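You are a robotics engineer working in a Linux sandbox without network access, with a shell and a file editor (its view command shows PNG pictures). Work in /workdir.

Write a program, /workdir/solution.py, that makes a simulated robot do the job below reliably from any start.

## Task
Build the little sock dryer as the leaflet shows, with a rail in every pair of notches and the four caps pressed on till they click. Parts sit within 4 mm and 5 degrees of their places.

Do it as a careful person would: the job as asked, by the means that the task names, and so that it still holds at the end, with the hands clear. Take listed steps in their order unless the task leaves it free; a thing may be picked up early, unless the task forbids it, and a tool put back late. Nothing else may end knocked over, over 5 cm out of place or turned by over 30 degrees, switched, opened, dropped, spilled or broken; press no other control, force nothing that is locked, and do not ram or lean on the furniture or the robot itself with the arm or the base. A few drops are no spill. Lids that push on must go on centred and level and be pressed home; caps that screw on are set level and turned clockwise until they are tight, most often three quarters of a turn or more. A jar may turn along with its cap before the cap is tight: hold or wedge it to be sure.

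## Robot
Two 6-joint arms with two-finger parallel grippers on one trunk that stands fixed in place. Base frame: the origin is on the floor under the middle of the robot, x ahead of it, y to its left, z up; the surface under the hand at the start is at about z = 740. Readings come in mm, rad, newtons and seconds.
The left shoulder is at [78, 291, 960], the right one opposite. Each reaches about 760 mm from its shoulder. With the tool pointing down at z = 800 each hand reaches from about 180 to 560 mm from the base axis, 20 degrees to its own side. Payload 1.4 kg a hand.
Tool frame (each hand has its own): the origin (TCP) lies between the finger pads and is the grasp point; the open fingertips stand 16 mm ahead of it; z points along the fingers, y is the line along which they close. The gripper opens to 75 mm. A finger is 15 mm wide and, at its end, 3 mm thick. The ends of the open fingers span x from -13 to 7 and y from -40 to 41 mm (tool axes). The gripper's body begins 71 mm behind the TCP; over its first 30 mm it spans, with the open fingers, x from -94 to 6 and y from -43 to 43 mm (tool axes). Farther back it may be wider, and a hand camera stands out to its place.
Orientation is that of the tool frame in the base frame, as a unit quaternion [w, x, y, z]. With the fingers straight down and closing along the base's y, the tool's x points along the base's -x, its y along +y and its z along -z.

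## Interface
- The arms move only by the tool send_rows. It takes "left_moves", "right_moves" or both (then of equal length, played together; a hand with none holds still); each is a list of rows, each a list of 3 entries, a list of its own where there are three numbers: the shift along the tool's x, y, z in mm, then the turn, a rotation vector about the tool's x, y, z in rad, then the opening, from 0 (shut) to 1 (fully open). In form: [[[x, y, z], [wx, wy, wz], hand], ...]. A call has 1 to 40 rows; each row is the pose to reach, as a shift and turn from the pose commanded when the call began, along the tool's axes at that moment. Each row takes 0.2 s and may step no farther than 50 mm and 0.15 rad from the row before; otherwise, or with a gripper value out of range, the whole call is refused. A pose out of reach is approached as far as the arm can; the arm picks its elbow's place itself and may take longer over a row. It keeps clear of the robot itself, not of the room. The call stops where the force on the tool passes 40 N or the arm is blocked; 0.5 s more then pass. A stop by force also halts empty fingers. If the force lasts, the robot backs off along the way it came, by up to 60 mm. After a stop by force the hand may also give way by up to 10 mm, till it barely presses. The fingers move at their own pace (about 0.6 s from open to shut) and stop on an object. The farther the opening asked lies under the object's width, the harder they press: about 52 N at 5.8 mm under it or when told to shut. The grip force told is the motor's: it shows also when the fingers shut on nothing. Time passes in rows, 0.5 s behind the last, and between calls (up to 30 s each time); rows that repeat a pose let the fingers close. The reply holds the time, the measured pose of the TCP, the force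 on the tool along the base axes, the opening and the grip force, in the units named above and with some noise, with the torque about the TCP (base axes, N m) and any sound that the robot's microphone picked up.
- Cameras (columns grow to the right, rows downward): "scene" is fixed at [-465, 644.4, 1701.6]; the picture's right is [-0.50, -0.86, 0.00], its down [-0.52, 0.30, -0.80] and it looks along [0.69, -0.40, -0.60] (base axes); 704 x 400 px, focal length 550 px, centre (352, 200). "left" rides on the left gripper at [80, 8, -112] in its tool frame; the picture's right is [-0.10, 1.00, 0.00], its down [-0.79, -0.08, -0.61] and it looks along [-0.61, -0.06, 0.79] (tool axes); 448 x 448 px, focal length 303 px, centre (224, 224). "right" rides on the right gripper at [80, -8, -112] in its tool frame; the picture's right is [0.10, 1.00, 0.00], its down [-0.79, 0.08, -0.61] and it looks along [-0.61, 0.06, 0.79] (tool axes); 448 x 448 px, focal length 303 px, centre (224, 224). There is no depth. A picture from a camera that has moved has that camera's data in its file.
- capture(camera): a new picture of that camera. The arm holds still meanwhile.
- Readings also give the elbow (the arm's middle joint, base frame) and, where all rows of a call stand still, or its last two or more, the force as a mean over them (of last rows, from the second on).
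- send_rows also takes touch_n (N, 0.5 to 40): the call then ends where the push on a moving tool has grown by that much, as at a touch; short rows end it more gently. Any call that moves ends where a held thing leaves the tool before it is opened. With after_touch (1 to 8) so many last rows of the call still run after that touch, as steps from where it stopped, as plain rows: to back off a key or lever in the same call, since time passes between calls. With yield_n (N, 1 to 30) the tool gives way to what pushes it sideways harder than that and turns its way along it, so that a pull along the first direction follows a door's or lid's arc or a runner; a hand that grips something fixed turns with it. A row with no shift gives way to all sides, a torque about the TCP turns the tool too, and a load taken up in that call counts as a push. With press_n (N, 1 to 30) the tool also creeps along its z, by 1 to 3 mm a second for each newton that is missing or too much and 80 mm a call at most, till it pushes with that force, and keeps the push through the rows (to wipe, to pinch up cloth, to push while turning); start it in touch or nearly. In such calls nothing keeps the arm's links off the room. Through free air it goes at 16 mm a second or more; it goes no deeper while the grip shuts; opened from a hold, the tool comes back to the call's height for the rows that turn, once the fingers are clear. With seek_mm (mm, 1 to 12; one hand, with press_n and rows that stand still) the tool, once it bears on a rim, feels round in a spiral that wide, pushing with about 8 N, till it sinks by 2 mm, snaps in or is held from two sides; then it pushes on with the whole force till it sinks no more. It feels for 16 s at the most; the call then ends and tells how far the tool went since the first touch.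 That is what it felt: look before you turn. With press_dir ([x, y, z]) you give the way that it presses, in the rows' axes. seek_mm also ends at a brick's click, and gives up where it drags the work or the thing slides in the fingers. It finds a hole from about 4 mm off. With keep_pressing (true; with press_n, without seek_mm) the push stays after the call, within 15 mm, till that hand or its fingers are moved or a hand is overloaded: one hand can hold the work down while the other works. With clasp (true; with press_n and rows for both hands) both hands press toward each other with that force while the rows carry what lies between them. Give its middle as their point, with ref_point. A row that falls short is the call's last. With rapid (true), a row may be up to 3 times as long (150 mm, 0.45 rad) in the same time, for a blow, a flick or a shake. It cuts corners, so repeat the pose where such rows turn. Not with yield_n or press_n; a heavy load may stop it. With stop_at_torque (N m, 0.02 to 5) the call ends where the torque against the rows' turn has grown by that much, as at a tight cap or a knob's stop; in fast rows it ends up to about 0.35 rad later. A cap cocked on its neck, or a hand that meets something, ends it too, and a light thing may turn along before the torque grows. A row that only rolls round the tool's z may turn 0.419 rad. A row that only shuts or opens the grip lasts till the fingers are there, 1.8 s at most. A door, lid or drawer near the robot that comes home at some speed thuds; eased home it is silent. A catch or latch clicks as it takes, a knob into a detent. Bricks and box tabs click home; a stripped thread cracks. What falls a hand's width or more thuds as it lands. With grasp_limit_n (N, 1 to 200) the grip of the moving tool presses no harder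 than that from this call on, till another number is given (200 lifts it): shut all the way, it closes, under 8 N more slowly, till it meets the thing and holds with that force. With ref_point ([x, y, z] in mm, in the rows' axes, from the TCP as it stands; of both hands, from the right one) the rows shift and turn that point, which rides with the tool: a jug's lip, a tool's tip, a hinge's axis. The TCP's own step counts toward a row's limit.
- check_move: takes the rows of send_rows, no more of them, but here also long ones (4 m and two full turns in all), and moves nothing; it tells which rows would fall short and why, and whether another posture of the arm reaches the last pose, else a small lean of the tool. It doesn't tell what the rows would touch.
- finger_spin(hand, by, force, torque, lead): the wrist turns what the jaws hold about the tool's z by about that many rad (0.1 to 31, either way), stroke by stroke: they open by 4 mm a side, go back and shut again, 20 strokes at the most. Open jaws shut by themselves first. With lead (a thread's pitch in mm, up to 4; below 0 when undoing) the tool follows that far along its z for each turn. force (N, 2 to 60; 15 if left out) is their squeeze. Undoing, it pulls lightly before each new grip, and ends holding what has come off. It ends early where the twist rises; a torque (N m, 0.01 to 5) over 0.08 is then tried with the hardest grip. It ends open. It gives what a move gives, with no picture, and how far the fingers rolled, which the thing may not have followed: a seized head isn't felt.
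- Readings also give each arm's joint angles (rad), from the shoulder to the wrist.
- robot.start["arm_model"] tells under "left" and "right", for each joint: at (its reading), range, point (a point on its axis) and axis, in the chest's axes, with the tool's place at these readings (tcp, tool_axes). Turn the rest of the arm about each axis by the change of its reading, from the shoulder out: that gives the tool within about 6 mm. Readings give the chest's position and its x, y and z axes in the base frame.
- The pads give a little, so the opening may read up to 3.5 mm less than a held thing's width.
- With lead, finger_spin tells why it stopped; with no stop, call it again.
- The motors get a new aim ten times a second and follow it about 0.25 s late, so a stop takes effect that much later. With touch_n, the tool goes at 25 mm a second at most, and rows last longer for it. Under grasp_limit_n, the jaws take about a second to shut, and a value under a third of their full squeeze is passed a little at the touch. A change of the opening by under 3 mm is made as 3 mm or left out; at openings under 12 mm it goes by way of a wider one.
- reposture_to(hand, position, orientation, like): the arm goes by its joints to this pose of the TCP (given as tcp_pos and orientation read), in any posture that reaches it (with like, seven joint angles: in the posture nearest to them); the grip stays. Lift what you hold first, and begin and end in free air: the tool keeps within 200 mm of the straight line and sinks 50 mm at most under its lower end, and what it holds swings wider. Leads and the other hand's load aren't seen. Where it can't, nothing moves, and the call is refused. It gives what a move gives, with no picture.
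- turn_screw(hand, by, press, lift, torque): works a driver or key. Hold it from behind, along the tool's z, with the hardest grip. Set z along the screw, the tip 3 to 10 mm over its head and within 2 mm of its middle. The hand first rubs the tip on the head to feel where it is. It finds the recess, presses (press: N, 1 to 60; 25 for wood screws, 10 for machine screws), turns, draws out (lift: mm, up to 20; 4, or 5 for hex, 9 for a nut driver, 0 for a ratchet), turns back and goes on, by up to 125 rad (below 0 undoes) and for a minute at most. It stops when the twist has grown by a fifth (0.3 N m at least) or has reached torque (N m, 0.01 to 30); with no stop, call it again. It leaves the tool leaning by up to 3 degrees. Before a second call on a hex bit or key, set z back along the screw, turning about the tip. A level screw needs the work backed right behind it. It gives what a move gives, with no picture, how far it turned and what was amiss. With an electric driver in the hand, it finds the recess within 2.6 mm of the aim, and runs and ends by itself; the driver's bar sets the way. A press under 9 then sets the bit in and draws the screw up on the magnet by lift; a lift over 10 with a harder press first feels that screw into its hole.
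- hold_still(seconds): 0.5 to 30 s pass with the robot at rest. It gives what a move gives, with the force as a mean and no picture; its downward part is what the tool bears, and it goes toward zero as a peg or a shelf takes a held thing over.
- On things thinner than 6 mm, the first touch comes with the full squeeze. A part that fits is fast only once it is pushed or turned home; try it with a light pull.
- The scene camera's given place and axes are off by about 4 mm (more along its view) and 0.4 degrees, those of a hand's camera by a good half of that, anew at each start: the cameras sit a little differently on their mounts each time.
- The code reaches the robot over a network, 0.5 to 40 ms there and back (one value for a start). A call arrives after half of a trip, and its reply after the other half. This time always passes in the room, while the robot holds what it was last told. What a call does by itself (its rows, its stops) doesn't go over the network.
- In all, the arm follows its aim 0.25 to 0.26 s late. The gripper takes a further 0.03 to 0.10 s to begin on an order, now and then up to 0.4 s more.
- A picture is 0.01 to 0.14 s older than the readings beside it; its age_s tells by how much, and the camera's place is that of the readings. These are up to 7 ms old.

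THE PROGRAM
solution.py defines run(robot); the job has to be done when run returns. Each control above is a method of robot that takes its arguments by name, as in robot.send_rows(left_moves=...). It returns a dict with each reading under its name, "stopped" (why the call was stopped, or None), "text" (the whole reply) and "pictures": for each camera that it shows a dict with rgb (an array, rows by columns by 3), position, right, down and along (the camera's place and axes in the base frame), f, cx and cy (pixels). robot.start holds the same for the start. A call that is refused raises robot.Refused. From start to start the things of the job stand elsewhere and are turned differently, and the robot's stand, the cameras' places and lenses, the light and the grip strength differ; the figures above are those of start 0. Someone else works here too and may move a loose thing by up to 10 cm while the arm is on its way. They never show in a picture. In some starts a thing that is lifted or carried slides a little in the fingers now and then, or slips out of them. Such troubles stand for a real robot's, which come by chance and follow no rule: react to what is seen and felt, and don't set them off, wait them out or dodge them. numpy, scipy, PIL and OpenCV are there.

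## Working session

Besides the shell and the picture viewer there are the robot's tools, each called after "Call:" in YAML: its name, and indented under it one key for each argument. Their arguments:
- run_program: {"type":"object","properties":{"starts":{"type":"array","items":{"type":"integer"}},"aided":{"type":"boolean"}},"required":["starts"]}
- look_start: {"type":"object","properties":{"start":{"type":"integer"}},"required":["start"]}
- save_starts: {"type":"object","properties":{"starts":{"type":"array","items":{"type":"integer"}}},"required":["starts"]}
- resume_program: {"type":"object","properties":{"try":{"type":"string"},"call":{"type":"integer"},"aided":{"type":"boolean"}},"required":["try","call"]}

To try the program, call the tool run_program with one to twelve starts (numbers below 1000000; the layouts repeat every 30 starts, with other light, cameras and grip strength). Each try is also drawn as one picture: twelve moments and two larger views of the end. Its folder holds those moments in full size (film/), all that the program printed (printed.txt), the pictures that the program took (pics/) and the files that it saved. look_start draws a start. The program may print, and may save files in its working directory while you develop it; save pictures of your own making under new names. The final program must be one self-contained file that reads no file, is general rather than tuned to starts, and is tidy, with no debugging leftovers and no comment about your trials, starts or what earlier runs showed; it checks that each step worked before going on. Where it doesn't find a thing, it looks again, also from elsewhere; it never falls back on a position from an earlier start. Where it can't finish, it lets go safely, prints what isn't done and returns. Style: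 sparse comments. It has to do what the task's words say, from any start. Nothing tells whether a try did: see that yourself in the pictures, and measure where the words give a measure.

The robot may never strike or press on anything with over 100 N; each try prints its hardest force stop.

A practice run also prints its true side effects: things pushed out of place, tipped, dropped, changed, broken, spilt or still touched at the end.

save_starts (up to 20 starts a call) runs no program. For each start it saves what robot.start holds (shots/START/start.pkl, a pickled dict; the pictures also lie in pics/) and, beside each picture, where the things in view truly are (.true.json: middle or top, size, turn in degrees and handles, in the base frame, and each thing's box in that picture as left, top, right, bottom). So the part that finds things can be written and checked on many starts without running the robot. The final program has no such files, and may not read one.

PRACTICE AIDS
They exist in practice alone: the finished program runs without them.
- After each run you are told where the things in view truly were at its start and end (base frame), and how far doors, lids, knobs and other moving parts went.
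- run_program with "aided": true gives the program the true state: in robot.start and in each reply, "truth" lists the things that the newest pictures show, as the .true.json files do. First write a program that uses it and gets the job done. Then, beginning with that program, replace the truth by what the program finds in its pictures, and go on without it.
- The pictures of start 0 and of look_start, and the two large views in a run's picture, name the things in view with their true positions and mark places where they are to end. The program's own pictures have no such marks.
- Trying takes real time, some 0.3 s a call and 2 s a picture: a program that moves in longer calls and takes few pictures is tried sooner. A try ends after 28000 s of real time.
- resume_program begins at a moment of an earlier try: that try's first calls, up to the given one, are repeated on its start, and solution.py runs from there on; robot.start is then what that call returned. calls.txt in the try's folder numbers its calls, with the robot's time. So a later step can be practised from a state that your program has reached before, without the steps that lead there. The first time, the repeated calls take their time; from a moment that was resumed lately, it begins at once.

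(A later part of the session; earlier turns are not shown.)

```bash
cd /workdir; mkdir -p v; cat > mont.py <<'E'
import sys, pickle, numpy as np
from PIL import Image, ImageDraw
def load(s): return pickle.load(open(f'shots/{s}/start.pkl','rb'))
ss=[0]+list(range(2,30))+[31]
for k in range(0,30,6):
    im=Image.new('RGB',(704*2,400*3))
    for i,s in enumerate(ss[k:k+6]):
        a=Image.fromarray(load(s)['pictures']['scene']['rgb']); ImageDraw.Draw(a).text((5,5),str(s),fill=(255,0,0))
        im.paste(a,(704*(i%2),400*(i//2)))
    im.save(f'v/scenes{k//6}.png')
a=Image.fromarray(load(0)['pictures']['scene']['rgb'])
a.crop((100,70,320,250)).resize((1320,1080),Image.LANCZOS).save('v/leaf0.png')
E
python3 mont.py
python3 - <<'E'
import json,pickle
for s in [0]+list(range(2,30))+[31]:
    t=json.load(open(f'/workdir/shots/{s}/pics/000_scene.true.json'))['things']
    d=pickle.load(open(f'/workdir/shots/{s}/start.pkl','rb'))
    print(s, d['left_tcp_pos'], d['right_tcp_pos'], d['chest position'], d['pictures']['scene']['position'])
    from collections import defaultdict
    g=defaultdict(list)
    for x in t: g[x['name']].append(x)
    for n,l in g.items():
        print('   ',n,len(l),l[0]['size'],[(x['centre'][0],x['centre'][1],x['yaw']) for x in (l if len(l)<5 else [l[0],l[-1]])], l[0]['foot_top_z'])
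E
```

```text
0 [285.9, 174.6, 997.1] [286.6, -431.0, 993.7] [0.0, -0.2, 960.1] [-465.   644.4 1701.6]
    dryer base 1 [298.0, 200.0, 40.0] [(541.0, 163.0, 9.0)] [740.0, 780.0]
    drying rail 8 [302.0, 13.0, 13.0] [(494.0, 565.0, 16.0), (550.0, 363.0, 16.0)] [764.0, 777.0]
    dryer upright 4 [16.0, 16.0, 251.0] [(390.0, -220.0, -90.0), (460.0, -220.0, -90.0), (530.0, -220.0, -90.0), (600.0, -220.0, -90.0)] [751.0, 1002.0]
    wide dryer arm 2 [218.0, 24.0, 26.0] [(495.0, -25.0, 0.0), (495.0, -68.0, 0.0)] [751.0, 777.0]
    narrow dryer arm 1 [148.0, 24.0, 26.0] [(495.0, -111.0, 0.0)] [751.0, 777.0]
2 [269.9, 454.4, 1023.8] [258.5, -472.9, 995.4] [-0.2, -0.0, 960.2] [  70.7 -418.1 1733.3]
    dryer base 1 [298.0, 200.0, 40.0] [(623.0, 6.0, 1.0)] [740.0, 780.0]
    drying rail 8 [302.0, 13.0, 13.0] [(572.0, 470.0, -15.0), (518.0, 266.0, -15.0)] [764.0, 777.0]
    dryer upright 4 [16.0, 16.0, 251.0] [(440.0, -370.0, -90.0), (510.0, -370.0, -90.0), (580.0, -370.0, -90.0), (650.0, -370.0, -90.0)] [751.0, 1002.0]
    wide dryer arm 2 [218.0, 24.0, 26.0] [(545.0, -175.0, 0.0), (530.0, -234.0, 177.0)] [751.0, 777.0]
    narrow dryer arm 1 [148.0, 24.0, 26.0] [(701.0, -338.0, 95.0)] [751.0, 777.0]
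3 [327.1, 225.5, 997.3] [266.2, -72.8, 996.7] [-0.0, 0.1, 960.0] [ 157.4 1471.3 2055.3]
    dryer base 1 [298.0, 200.0, 40.0] [(472.0, 146.0, -85.0)] [740.0, 780.0]
    drying rail 8 [302.0, 13.0, 13.0] [(436.0, 594.0, -9.0), (405.0, 386.0, -9.0)] [764.0, 777.0]
    dryer upright 4 [16.0, 16.0, 251.0] [(290.0, -270.0, -90.0), (360.0, -270.0, -90.0), (430.0, -270.0, -90.0), (500.0, -270.0, -90.0)] [751.0, 1002.0]
    wide dryer arm 2 [218.0, 24.0, 26.0] [(395.0, -75.0, 0.0), (395.0, -118.0, 0.0)] [751.0, 777.0]
    narrow dryer arm 1 [148.0, 24.0, 26.0] [(395.0, -161.0, 0.0)] [751.0, 777.0]
4 [236.6, 491.2, 995.7] [287.3, -430.9, 995.5] [-0.1, -0.0, 960.0] [ -47.5  854.4 1991.8]
    dryer base 1 [298.0, 200.0, 40.0] [(494.0, 122.0, -88.0)] [740.0, 780.0]
    drying rail 8 [302.0, 13.0, 13.0] [(430.0, 652.0, 2.0), (436.0, 442.0, 2.0)] [764.0, 777.0]
    dryer upright 4 [16.0, 16.0, 251.0] [(290.0, -270.0, -90.0), (360.0, -270.0, -90.0), (430.0, -270.0, -90.0), (500.0, -270.0, -90.0)] [751.0, 1002.0]
    wide dryer arm 2 [218.0, 24.0, 26.0] [(395.0, -75.0, 0.0), (395.0, -118.0, 0.0)] [751.0, 777.0]
    narrow dryer arm 1 [148.0, 24.0, 26.0] [(395.0, -161.0, 0.0)] [751.0, 777.0]
5 [274.6, 443.2, 993.6] [249.1, -480.1, 995.1] [-0.1, 0.1, 960.1] [ 144.  1151.1 2220.7]
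    dryer base 1 [298.0, 200.0, 40.0] [(598.0, 38.0, 2.0)] [740.0, 780.0]
    drying rail 8 [302.0, 13.0, 13.0] [(493.0, 446.0, 14.0), (542.0, 242.0, 14.0)] [764.0, 777.0]
    dryer upright 4 [16.0, 16.0, 251.0] [(440.0, -370.0, -90.0), (510.0, -370.0, -90.0), (580.0, -370.0, -90.0), (650.0, -370.0, -90.0)] [751.0, 1002.0]
    wide dryer arm 2 [218.0, 24.0, 26.0] [(697.0, -137.0, 21.0), (545.0, -218.0, 0.0)] [739.0, 784.0]
    narrow dryer arm 1 [148.0, 24.0, 26.0] [(545.0, -261.0, 0.0)] [751.0, 777.0]
6 [306.6, 128.2, 998.3] [266.1, -457.7, 1024.5] [-0.1, -0.0, 959.9] [-319.9  787.9 2343.1]
    dryer base 1 [298.0, 200.0, 40.0] [(589.0, 72.0, 96.0)] [740.0, 780.0]
    drying rail 8 [302.0, 13.0, 13.0] [(461.0, 529.0, 21.0), (535.0, 332.0, 21.0)] [764.0, 777.0]
    dryer upright 4 [16.0, 16.0, 251.0] [(390.0, -320.0, -90.0), (460.0, -320.0, -90.0), (530.0, -320.0, -90.0), (600.0, -320.0, -90.0)] [751.0, 1002.0]
    wide dryer arm 2 [218.0, 24.0, 26.0] [(495.0, -125.0, 0.0), (495.0, -168.0, 0.0)] [751.0, 777.0]
    narrow dryer arm 1 [148.0, 24.0, 26.0] [(495.0, -211.0, 0.0)] [751.0, 777.0]
7 [294.9, 159.4, 1018.2] [263.2, -64.6, 998.4] [-0.2, -0.1, 960.0] [ 276.5 -609.6 1535.1]
    dryer base 1 [298.0, 200.0, 40.0] [(488.0, 109.0, -24.0)] [740.0, 780.0]
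    drying rail 8 [302.0, 13.0, 13.0] [(439.0, 607.0, -2.0), (434.0, 397.0, -2.0)] [764.0, 777.0]
    dryer upright 4 [16.0, 16.0, 251.0] [(340.0, -320.0, -90.0), (410.0, -320.0, -90.0), (480.0, -320.0, -90.0), (550.0, -320.0, -90.0)] [751.0, 1002.0]
    wide dryer arm 2 [218.0, 24.0, 26.0] [(445.0, -125.0, 0.0), (591.0, -169.0, -1.0)] [751.0, 777.0]
    narrow dryer arm 1 [148.0, 24.0, 26.0] [(445.0, -211.0, 0.0)] [751.0, 777.0]
8 [288.3, 164.3, 997.6] [258.8, -93.1, 1023.2] [-0.1, -0.0, 960.0] [ 173.3  996.2 1203. ]
    dryer base 1 [298.0, 200.0, 40.0] [(486.0, 63.0, -78.0)] [740.0, 780.0]
    drying rail 8 [302.0, 13.0, 13.0] [(431.0, 546.0, 3.0), (442.0, 337.0, 3.0)] [764.0, 777.0]
    dryer upright 4 [16.0, 16.0, 251.0] [(342.0, -365.0, -91.0), (412.0, -367.0, -91.0), (482.0, -368.0, -91.0), (552.0, -370.0, -91.0)] [751.0, 1002.0]
    wide dryer arm 2 [218.0, 24.0, 26.0] [(451.0, -172.0, -1.0), (632.0, -341.0, -92.0)] [751.0, 777.0]
    narrow dryer arm 1 [148.0, 24.0, 26.0] [(450.0, -258.0, -1.0)] [751.0, 777.0]
9 [292.7, 165.3, 996.2] [286.7, -431.8, 993.7] [0.0, -0.1, 960.0] [ 124.1 -395.3 1771.2]
    dryer base 1 [298.0, 200.0, 40.0] [(518.0, 142.0, 85.0)] [740.0, 780.0]
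    drying rail 8 [302.0, 13.0, 13.0] [(465.0, 609.0, -17.0), (405.0, 408.0, -17.0)] [764.0, 777.0]
    dryer upright 4 [16.0, 16.0, 251.0] [(340.0, -269.0, -93.0), (410.0, -270.0, -90.0), (480.0, -270.0, -90.0), (550.0, -270.0, -90.0)] [751.0, 1002.0]
    wide dryer arm 2 [218.0, 24.0, 26.0] [(601.0, -208.0, -99.0), (445.0, -118.0, 0.0)] [751.0, 777.0]
    narrow dryer arm 1 [148.0, 24.0, 26.0] [(445.0, -161.0, 0.0)] [751.0, 777.0]
10 [271.7, 449.8, 995.7] [254.4, -474.8, 994.9] [0.2, -0.1, 960.0] [ 192.9 -538.6 1712.3]
    dryer base 1 [298.0, 200.0, 40.0] [(591.0, 13.0, 179.0)] [740.0, 780.0]
    drying rail 8 [302.0, 13.0, 13.0] [(485.0, 442.0, 25.0), (574.0, 251.0, 25.0)] [764.0, 777.0]
    dryer upright 4 [16.0, 16.0, 251.0] [(440.0, -370.0, -90.0), (510.0, -370.0, -90.0), (580.0, -370.0, -90.0), (650.0, -370.0, -90.0)] [751.0, 1002.0]
    wide dryer arm 2 [218.0, 24.0, 26.0] [(545.0, -175.0, 0.0), (545.0, -218.0, 0.0)] [751.0, 777.0]
    narrow dryer arm 1 [148.0, 24.0, 26.0] [(696.0, -295.0, -91.0)] [751.0, 777.0]
11 [319.8, 234.7, 997.0] [288.4, -429.4, 993.7] [-0.3, -0.0, 960.1] [ 215.   970.  1981.3]
    dryer base 1 [298.0, 200.0, 40.0] [(508.0, 167.0, 84.0)] [740.0, 780.0]
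    drying rail 8 [302.0, 13.0, 13.0] [(470.0, 601.0, 6.0), (490.0, 392.0, 6.0)] [764.0, 777.0]
    dryer upright 4 [16.0, 16.0, 251.0] [(340.0, -270.0, -90.0), (410.0, -270.0, -90.0), (480.0, -270.0, -90.0), (550.0, -270.0, -90.0)] [751.0, 1002.0]
    wide dryer arm 2 [218.0, 24.0, 26.0] [(445.0, -75.0, 0.0), (445.0, -118.0, 0.0)] [751.0, 777.0]
    narrow dryer arm 1 [148.0, 24.0, 26.0] [(445.0, -161.0, 0.0)] [751.0, 777.0]
12 [249.6, 473.4, 994.3] [262.9, -65.6, 997.9] [0.1, 0.0, 960.1] [ 156.7 -532.5 1547.2]
    dryer base 1 [298.0, 200.0, 40.0] [(534.0, 86.0, 90.0)] [740.0, 780.0]
    drying rail 8 [302.0, 13.0, 13.0] [(560.0, 552.0, -10.0), (522.0, 346.0, -10.0)] [764.0, 777.0]
    dryer upright 4 [16.0, 16.0, 251.0] [(390.0, -320.0, -90.0), (460.0, -320.0, -90.0), (530.0, -320.0, -90.0), (600.0, -320.0, -90.0)] [751.0, 1002.0]
    wide dryer arm 2 [218.0, 24.0, 26.0] [(495.0, -125.0, 0.0), (495.0, -168.0, 0.0)] [751.0, 777.0]
    narrow dryer arm 1 [148.0, 24.0, 26.0] [(495.0, -211.0, 0.0)] [751.0, 777.0]
13 [238.3, 489.4, 994.5] [284.8, -432.9, 1001.9] [0.0, -0.2, 960.0] [-499.1 1056.4 2079.9]
    dryer base 1 [298.0, 200.0, 40.0] [(488.0, 152.0, -86.0)] [740.0, 780.0]
    drying rail 8 [302.0, 13.0, 13.0] [(464.0, 609.0, -14.0), (415.0, 405.0, -14.0)] [764.0, 777.0]
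    dryer upright 4 [16.0, 16.0, 251.0] [(340.0, -270.0, -90.0), (410.0, -270.0, -90.0), (480.0, -270.0, -90.0), (550.0, -270.0, -90.0)] [751.0, 1002.0]
    wide dryer arm 2 [218.0, 24.0, 26.0] [(445.0, -75.0, 0.0), (600.0, -232.0, 80.0)] [751.0, 777.0]
    narrow dryer arm 1 [148.0, 24.0, 26.0] [(445.0, -161.0, 0.0)] [751.0, 777.0]
14 [277.0, 439.4, 996.3] [282.6, -177.9, 997.3] [0.0, -0.1, 959.9] [-408.4 -576.4 1718.4]
    dryer base 1 [298.0, 200.0, 40.0] [(452.0, 43.0, -69.0)] [740.0, 780.0]
    drying rail 8 [302.0, 13.0, 13.0] [(442.0, 475.0, -1.0), (438.0, 265.0, -1.0)] [764.0, 777.0]
    dryer upright 4 [16.0, 16.0, 251.0] [(290.0, -370.0, -90.0), (360.0, -370.0, -90.0), (430.0, -370.0, -90.0), (500.0, -370.0, -90.0)] [751.0, 1002.0]
    wide dryer arm 2 [218.0, 24.0, 26.0] [(395.0, -175.0, 0.0), (395.0, -218.0, 0.0)] [751.0, 777.0]
    narrow dryer arm 1 [148.0, 24.0, 26.0] [(395.0, -261.0, 0.0)] [751.0, 777.0]
15 [309.9, 118.9, 998.2] [248.4, -475.3, 1025.8] [-0.2, -0.2, 960.2] [   5.   669.7 2040. ]
    dryer base 1 [298.0, 200.0, 40.0] [(546.0, 12.0, -100.0)] [740.0, 780.0]
    drying rail 8 [302.0, 13.0, 13.0] [(524.0, 505.0, -2.0), (519.0, 295.0, -2.0)] [764.0, 777.0]
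    dryer upright 4 [16.0, 16.0, 251.0] [(409.0, -428.0, -85.0), (478.0, -422.0, -85.0), (548.0, -416.0, -85.0), (618.0, -410.0, -85.0)] [751.0, 1002.0]
    wide dryer arm 2 [218.0, 24.0, 26.0] [(496.0, -225.0, 5.0), (500.0, -267.0, 5.0)] [751.0, 777.0]
    narrow dryer arm 1 [148.0, 24.0, 26.0] [(504.0, -310.0, 5.0)] [751.0, 777.0]
16 [276.6, 442.7, 992.9] [245.1, -478.3, 1001.6] [0.1, 0.0, 959.9] [-240.2 1191.2 2003.1]
    dryer base 1 [298.0, 200.0, 40.0] [(538.0, 38.0, -88.0)] [740.0, 780.0]
    drying rail 8 [302.0, 13.0, 13.0] [(414.0, 480.0, 2.0), (421.0, 270.0, 2.0)] [764.0, 777.0]
    dryer upright 4 [16.0, 16.0, 251.0] [(340.0, -370.0, -90.0), (410.0, -370.0, -90.0), (480.0, -370.0, -90.0), (550.0, -370.0, -90.0)] [751.0, 1002.0]
    wide dryer arm 2 [218.0, 24.0, 26.0] [(453.0, -128.0, -1.0), (445.0, -218.0, 0.0)] [740.0, 766.0]
    narrow dryer arm 1 [148.0, 24.0, 26.0] [(609.0, -284.0, -176.0)] [740.0, 787.0]
17 [327.4, 219.7, 997.3] [297.0, -399.6, 995.0] [0.0, 0.0, 960.0] [  73.5 -387.6 1767.1]
    dryer base 1 [298.0, 200.0, 40.0] [(478.0, 196.0, -88.0)] [740.0, 780.0]
    drying rail 8 [302.0, 13.0, 13.0] [(447.0, 655.0, -9.0), (414.0, 448.0, -9.0)] [764.0, 777.0]
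    dryer upright 4 [16.0, 16.0, 251.0] [(340.0, -220.0, -90.0), (410.0, -220.0, -90.0), (480.0, -220.0, -90.0), (550.0, -220.0, -90.0)] [751.0, 1002.0]
    wide dryer arm 2 [218.0, 24.0, 26.0] [(445.0, -25.0, 0.0), (445.0, -68.0, 0.0)] [751.0, 777.0]
    narrow dryer arm 1 [148.0, 24.0, 26.0] [(629.0, -55.0, 88.0)] [740.0, 764.0]
18 [325.8, 225.1, 997.5] [286.5, -430.4, 995.2] [-0.1, 0.2, 960.1] [ 397.3  858.5 1651.8]
    dryer base 1 [298.0, 200.0, 40.0] [(504.0, 157.0, 108.0)] [740.0, 780.0]
    drying rail 8 [302.0, 13.0, 13.0] [(479.0, 615.0, 9.0), (511.0, 407.0, 9.0)] [764.0, 777.0]
    dryer upright 4 [16.0, 16.0, 251.0] [(340.0, -270.0, -90.0), (410.0, -270.0, -90.0), (480.0, -270.0, -90.0), (550.0, -270.0, -90.0)] [751.0, 1002.0]
    wide dryer arm 2 [218.0, 24.0, 26.0] [(445.0, -75.0, 0.0), (445.0, -118.0, 0.0)] [751.0, 777.0]
    narrow dryer arm 1 [148.0, 24.0, 26.0] [(445.0, -161.0, 0.0)] [751.0, 777.0]
19 [245.9, 477.1, 1031.8] [273.5, -442.2, 994.9] [-0.1, 0.0, 960.0] [ 275.3  773.4 1589. ]
    dryer base 1 [298.0, 200.0, 40.0] [(546.0, 148.0, -179.0)] [740.0, 780.0]
    drying rail 8 [302.0, 13.0, 13.0] [(522.0, 528.0, 0.0), (521.0, 318.0, 0.0)] [764.0, 777.0]
    dryer upright 4 [16.0, 16.0, 251.0] [(390.0, -270.0, -90.0), (460.0, -270.0, -90.0), (530.0, -270.0, -90.0), (600.0, -270.0, -90.0)] [751.0, 1002.0]
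    wide dryer arm 2 [218.0, 24.0, 26.0] [(662.0, -58.0, -176.0), (495.0, -118.0, 0.0)] [740.0, 787.0]
    narrow dryer arm 1 [148.0, 24.0, 26.0] [(495.0, -161.0, 0.0)] [751.0, 777.0]
20 [291.0, 163.0, 997.8] [271.0, -451.8, 996.0] [0.1, -0.0, 960.0] [ 110.1 -418.5 1780.1]
    dryer base 1 [298.0, 200.0, 40.0] [(490.0, 88.0, -17.0)] [740.0, 780.0]
    drying rail 8 [302.0, 13.0, 13.0] [(477.0, 568.0, -18.0), (412.0, 369.0, -18.0)] [764.0, 777.0]
    dryer upright 4 [16.0, 16.0, 251.0] [(340.0, -320.0, -90.0), (410.0, -320.0, -90.0), (480.0, -320.0, -90.0), (550.0, -320.0, -90.0)] [751.0, 1002.0]
    wide dryer arm 2 [218.0, 24.0, 26.0] [(445.0, -125.0, 0.0), (445.0, -168.0, 0.0)] [751.0, 777.0]
    narrow dryer arm 1 [148.0, 24.0, 26.0] [(604.0, -162.0, -82.0)] [751.0, 777.0]
21 [236.0, 493.1, 994.0] [286.7, -428.5, 994.8] [0.1, 0.0, 959.8] [-380.6 1013.2 2201.2]
    dryer base 1 [298.0, 200.0, 40.0] [(547.0, 142.0, 174.0)] [740.0, 780.0]
    drying rail 8 [302.0, 13.0, 13.0] [(538.0, 626.0, -5.0), (521.0, 416.0, -5.0)] [764.0, 777.0]
    dryer upright 4 [16.0, 16.0, 251.0] [(390.0, -270.0, -90.0), (460.0, -270.0, -90.0), (530.0, -270.0, -90.0), (600.0, -270.0, -90.0)] [751.0, 1002.0]
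    wide dryer arm 2 [218.0, 24.0, 26.0] [(495.0, -75.0, 0.0), (495.0, -118.0, 0.0)] [751.0, 777.0]
    narrow dryer arm 1 [148.0, 24.0, 26.0] [(495.0, -161.0, 0.0)] [751.0, 777.0]
22 [329.4, 219.4, 997.6] [281.4, -435.0, 993.9] [-0.1, 0.0, 959.9] [ 178.1  795.3 1659.6]
    dryer base 1 [298.0, 200.0, 40.0] [(560.0, 105.0, -75.0)] [740.0, 780.0]
    drying rail 8 [302.0, 13.0, 13.0] [(486.0, 615.0, 6.0), (507.0, 406.0, 6.0)] [764.0, 777.0]
    dryer upright 4 [16.0, 16.0, 251.0] [(390.0, -320.0, -90.0), (460.0, -320.0, -90.0), (530.0, -320.0, -90.0), (600.0, -320.0, -90.0)] [751.0, 1002.0]
    wide dryer arm 2 [218.0, 24.0, 26.0] [(495.0, -125.0, 0.0), (495.0, -168.0, 0.0)] [751.0, 777.0]
    narrow dryer arm 1 [148.0, 24.0, 26.0] [(495.0, -211.0, 0.0)] [751.0, 777.0]
23 [327.6, 222.8, 996.8] [265.1, -64.1, 998.2] [0.1, 0.2, 959.8] [ 110.6 -578.8 1974.9]
    dryer base 1 [298.0, 200.0, 40.0] [(558.0, 96.0, -86.0)] [740.0, 780.0]
    drying rail 8 [302.0, 13.0, 13.0] [(498.0, 616.0, -2.0), (490.0, 407.0, -2.0)] [764.0, 777.0]
    dryer upright 4 [16.0, 16.0, 251.0] [(390.0, -320.0, -90.0), (460.0, -320.0, -90.0), (530.0, -320.0, -90.0), (600.0, -320.0, -90.0)] [751.0, 1002.0]
    wide dryer arm 2 [218.0, 24.0, 26.0] [(582.0, -101.0, -1.0), (495.0, -168.0, 0.0)] [751.0, 777.0]
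    narrow dryer arm 1 [148.0, 24.0, 26.0] [(495.0, -211.0, 0.0)] [751.0, 777.0]
24 [297.5, 153.6, 997.3] [271.8, -445.1, 998.7] [-0.0, 0.1, 959.8] [-437.9  723.  1711.2]
    dryer base 1 [298.0, 200.0, 40.0] [(495.0, 102.0, 164.0)] [740.0, 780.0]
    drying rail 8 [302.0, 13.0, 13.0] [(477.0, 542.0, -10.0), (439.0, 336.0, -10.0)] [764.0, 777.0]
    dryer upright 4 [16.0, 16.0, 251.0] [(340.0, -270.0, -90.0), (410.0, -270.0, -90.0), (480.0, -270.0, -90.0), (550.0, -270.0, -90.0)] [751.0, 1002.0]
    wide dryer arm 2 [218.0, 24.0, 26.0] [(445.0, -75.0, 0.0), (445.0, -118.0, 0.0)] [751.0, 777.0]
    narrow dryer arm 1 [148.0, 24.0, 26.0] [(445.0, -161.0, 0.0)] [751.0, 777.0]
25 [312.7, 120.5, 997.8] [307.9, -123.9, 998.1] [0.1, -0.1, 960.1] [  76.2  800.  1480.3]
    dryer base 1 [298.0, 200.0, 40.0] [(485.0, 57.0, 104.0)] [740.0, 780.0]
    drying rail 8 [302.0, 13.0, 13.0] [(498.0, 505.0, -8.0), (467.0, 297.0, -8.0)] [764.0, 777.0]
    dryer upright 4 [16.0, 16.0, 251.0] [(340.0, -370.0, -90.0), (410.0, -370.0, -90.0), (480.0, -370.0, -90.0), (550.0, -370.0, -90.0)] [751.0, 1002.0]
    wide dryer arm 2 [218.0, 24.0, 26.0] [(445.0, -175.0, 0.0), (445.0, -218.0, 0.0)] [751.0, 777.0]
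    narrow dryer arm 1 [148.0, 24.0, 26.0] [(630.0, -355.0, -83.0)] [740.0, 764.0]
26 [295.3, 156.4, 997.3] [282.3, -435.7, 993.6] [0.1, -0.1, 960.1] [ 284.1  886.5 1643. ]
    dryer base 1 [298.0, 200.0, 40.0] [(476.0, 124.0, 164.0)] [740.0, 780.0]
    drying rail 8 [302.0, 13.0, 13.0] [(412.0, 622.0, 6.0), (433.0, 413.0, 6.0)] [764.0, 777.0]
    dryer upright 4 [16.0, 16.0, 251.0] [(340.0, -270.0, -90.0), (410.0, -270.0, -90.0), (480.0, -270.0, -90.0), (550.0, -270.0, -90.0)] [751.0, 1002.0]
    wide dryer arm 2 [218.0, 24.0, 26.0] [(445.0, -75.0, 0.0), (445.0, -118.0, 0.0)] [751.0, 777.0]
    narrow dryer arm 1 [148.0, 24.0, 26.0] [(445.0, -161.0, 0.0)] [751.0, 777.0]
27 [270.3, 446.8, 1018.8] [252.1, -471.7, 994.0] [-0.1, -0.0, 960.0] [-604.7 1110.8 1812.1]
    dryer base 1 [298.0, 200.0, 40.0] [(541.0, 67.0, -85.0)] [740.0, 780.0]
    drying rail 8 [302.0, 13.0, 13.0] [(496.0, 505.0, -6.0), (472.0, 296.0, -6.0)] [764.0, 777.0]
    dryer upright 4 [16.0, 16.0, 251.0] [(340.0, -370.0, -90.0), (410.0, -370.0, -90.0), (480.0, -370.0, -90.0), (550.0, -370.0, -90.0)] [751.0, 1002.0]
    wide dryer arm 2 [218.0, 24.0, 26.0] [(445.0, -175.0, 0.0), (445.0, -218.0, 0.0)] [751.0, 777.0]
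    narrow dryer arm 1 [148.0, 24.0, 26.0] [(445.0, -261.0, 0.0)] [751.0, 777.0]
28 [277.3, 190.5, 1022.0] [282.3, -434.8, 1000.4] [0.0, -0.1, 960.0] [-432.9  800.2 2280.5]
    dryer base 1 [298.0, 200.0, 40.0] [(480.0, 138.0, -81.0)] [740.0, 780.0]
    drying rail 8 [302.0, 13.0, 13.0] [(403.0, 561.0, -2.0), (394.0, 352.0, -2.0)] [764.0, 777.0]
    dryer upright 4 [16.0, 16.0, 251.0] [(290.0, -270.0, -90.0), (360.0, -270.0, -90.0), (430.0, -270.0, -90.0), (500.0, -270.0, -90.0)] [751.0, 1002.0]
    wide dryer arm 2 [218.0, 24.0, 26.0] [(395.0, -75.0, 0.0), (583.0, -259.0, -98.0)] [751.0, 777.0]
    narrow dryer arm 1 [148.0, 24.0, 26.0] [(395.0, -161.0, 0.0)] [751.0, 777.0]
29 [275.0, 194.5, 1019.1] [267.0, -49.2, 997.7] [-0.1, 0.1, 959.9] [ 259.9 -460.7 1665.1]
    dryer base 1 [298.0, 200.0, 40.0] [(508.0, 170.0, 7.0)] [740.0, 780.0]
    drying rail 8 [302.0, 13.0, 13.0] [(457.0, 600.0, 11.0), (498.0, 394.0, 11.0)] [764.0, 777.0]
    dryer upright 4 [16.0, 16.0, 251.0] [(352.0, -276.0, -88.0), (422.0, -273.0, -88.0), (492.0, -270.0, -88.0), (561.0, -267.0, -88.0)] [751.0, 1002.0]
    wide dryer arm 2 [218.0, 24.0, 26.0] [(448.0, -77.0, 2.0), (386.0, -229.0, 177.0)] [751.0, 777.0]
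    narrow dryer arm 1 [148.0, 24.0, 26.0] [(452.0, -163.0, 2.0)] [751.0, 777.0]
31 [300.3, 140.8, 997.7] [309.1, -120.5, 998.3] [0.0, -0.1, 959.9] [ 480.6  738.6 1649.8]
    dryer base 1 [298.0, 200.0, 40.0] [(497.0, 45.0, -87.0)] [740.0, 780.0]
    drying rail 8 [302.0, 13.0, 13.0] [(480.0, 487.0, -13.0), (431.0, 283.0, -13.0)] [764.0, 777.0]
    dryer upright 3 [16.0, 16.0, 251.0] [(410.0, -370.0, -90.0), (480.0, -370.0, -90.0), (550.0, -370.0, -90.0)] [751.0, 1002.0]
    wide dryer arm 2 [218.0, 24.0, 26.0] [(445.0, -175.0, 0.0), (445.0, -218.0, 0.0)] [751.0, 777.0]
    narrow dryer arm 2 [148.0, 24.0, 26.0] [(445.0, -261.0, 0.0), (445.0, -304.0, 0.0)] [751.0, 777.0]
```

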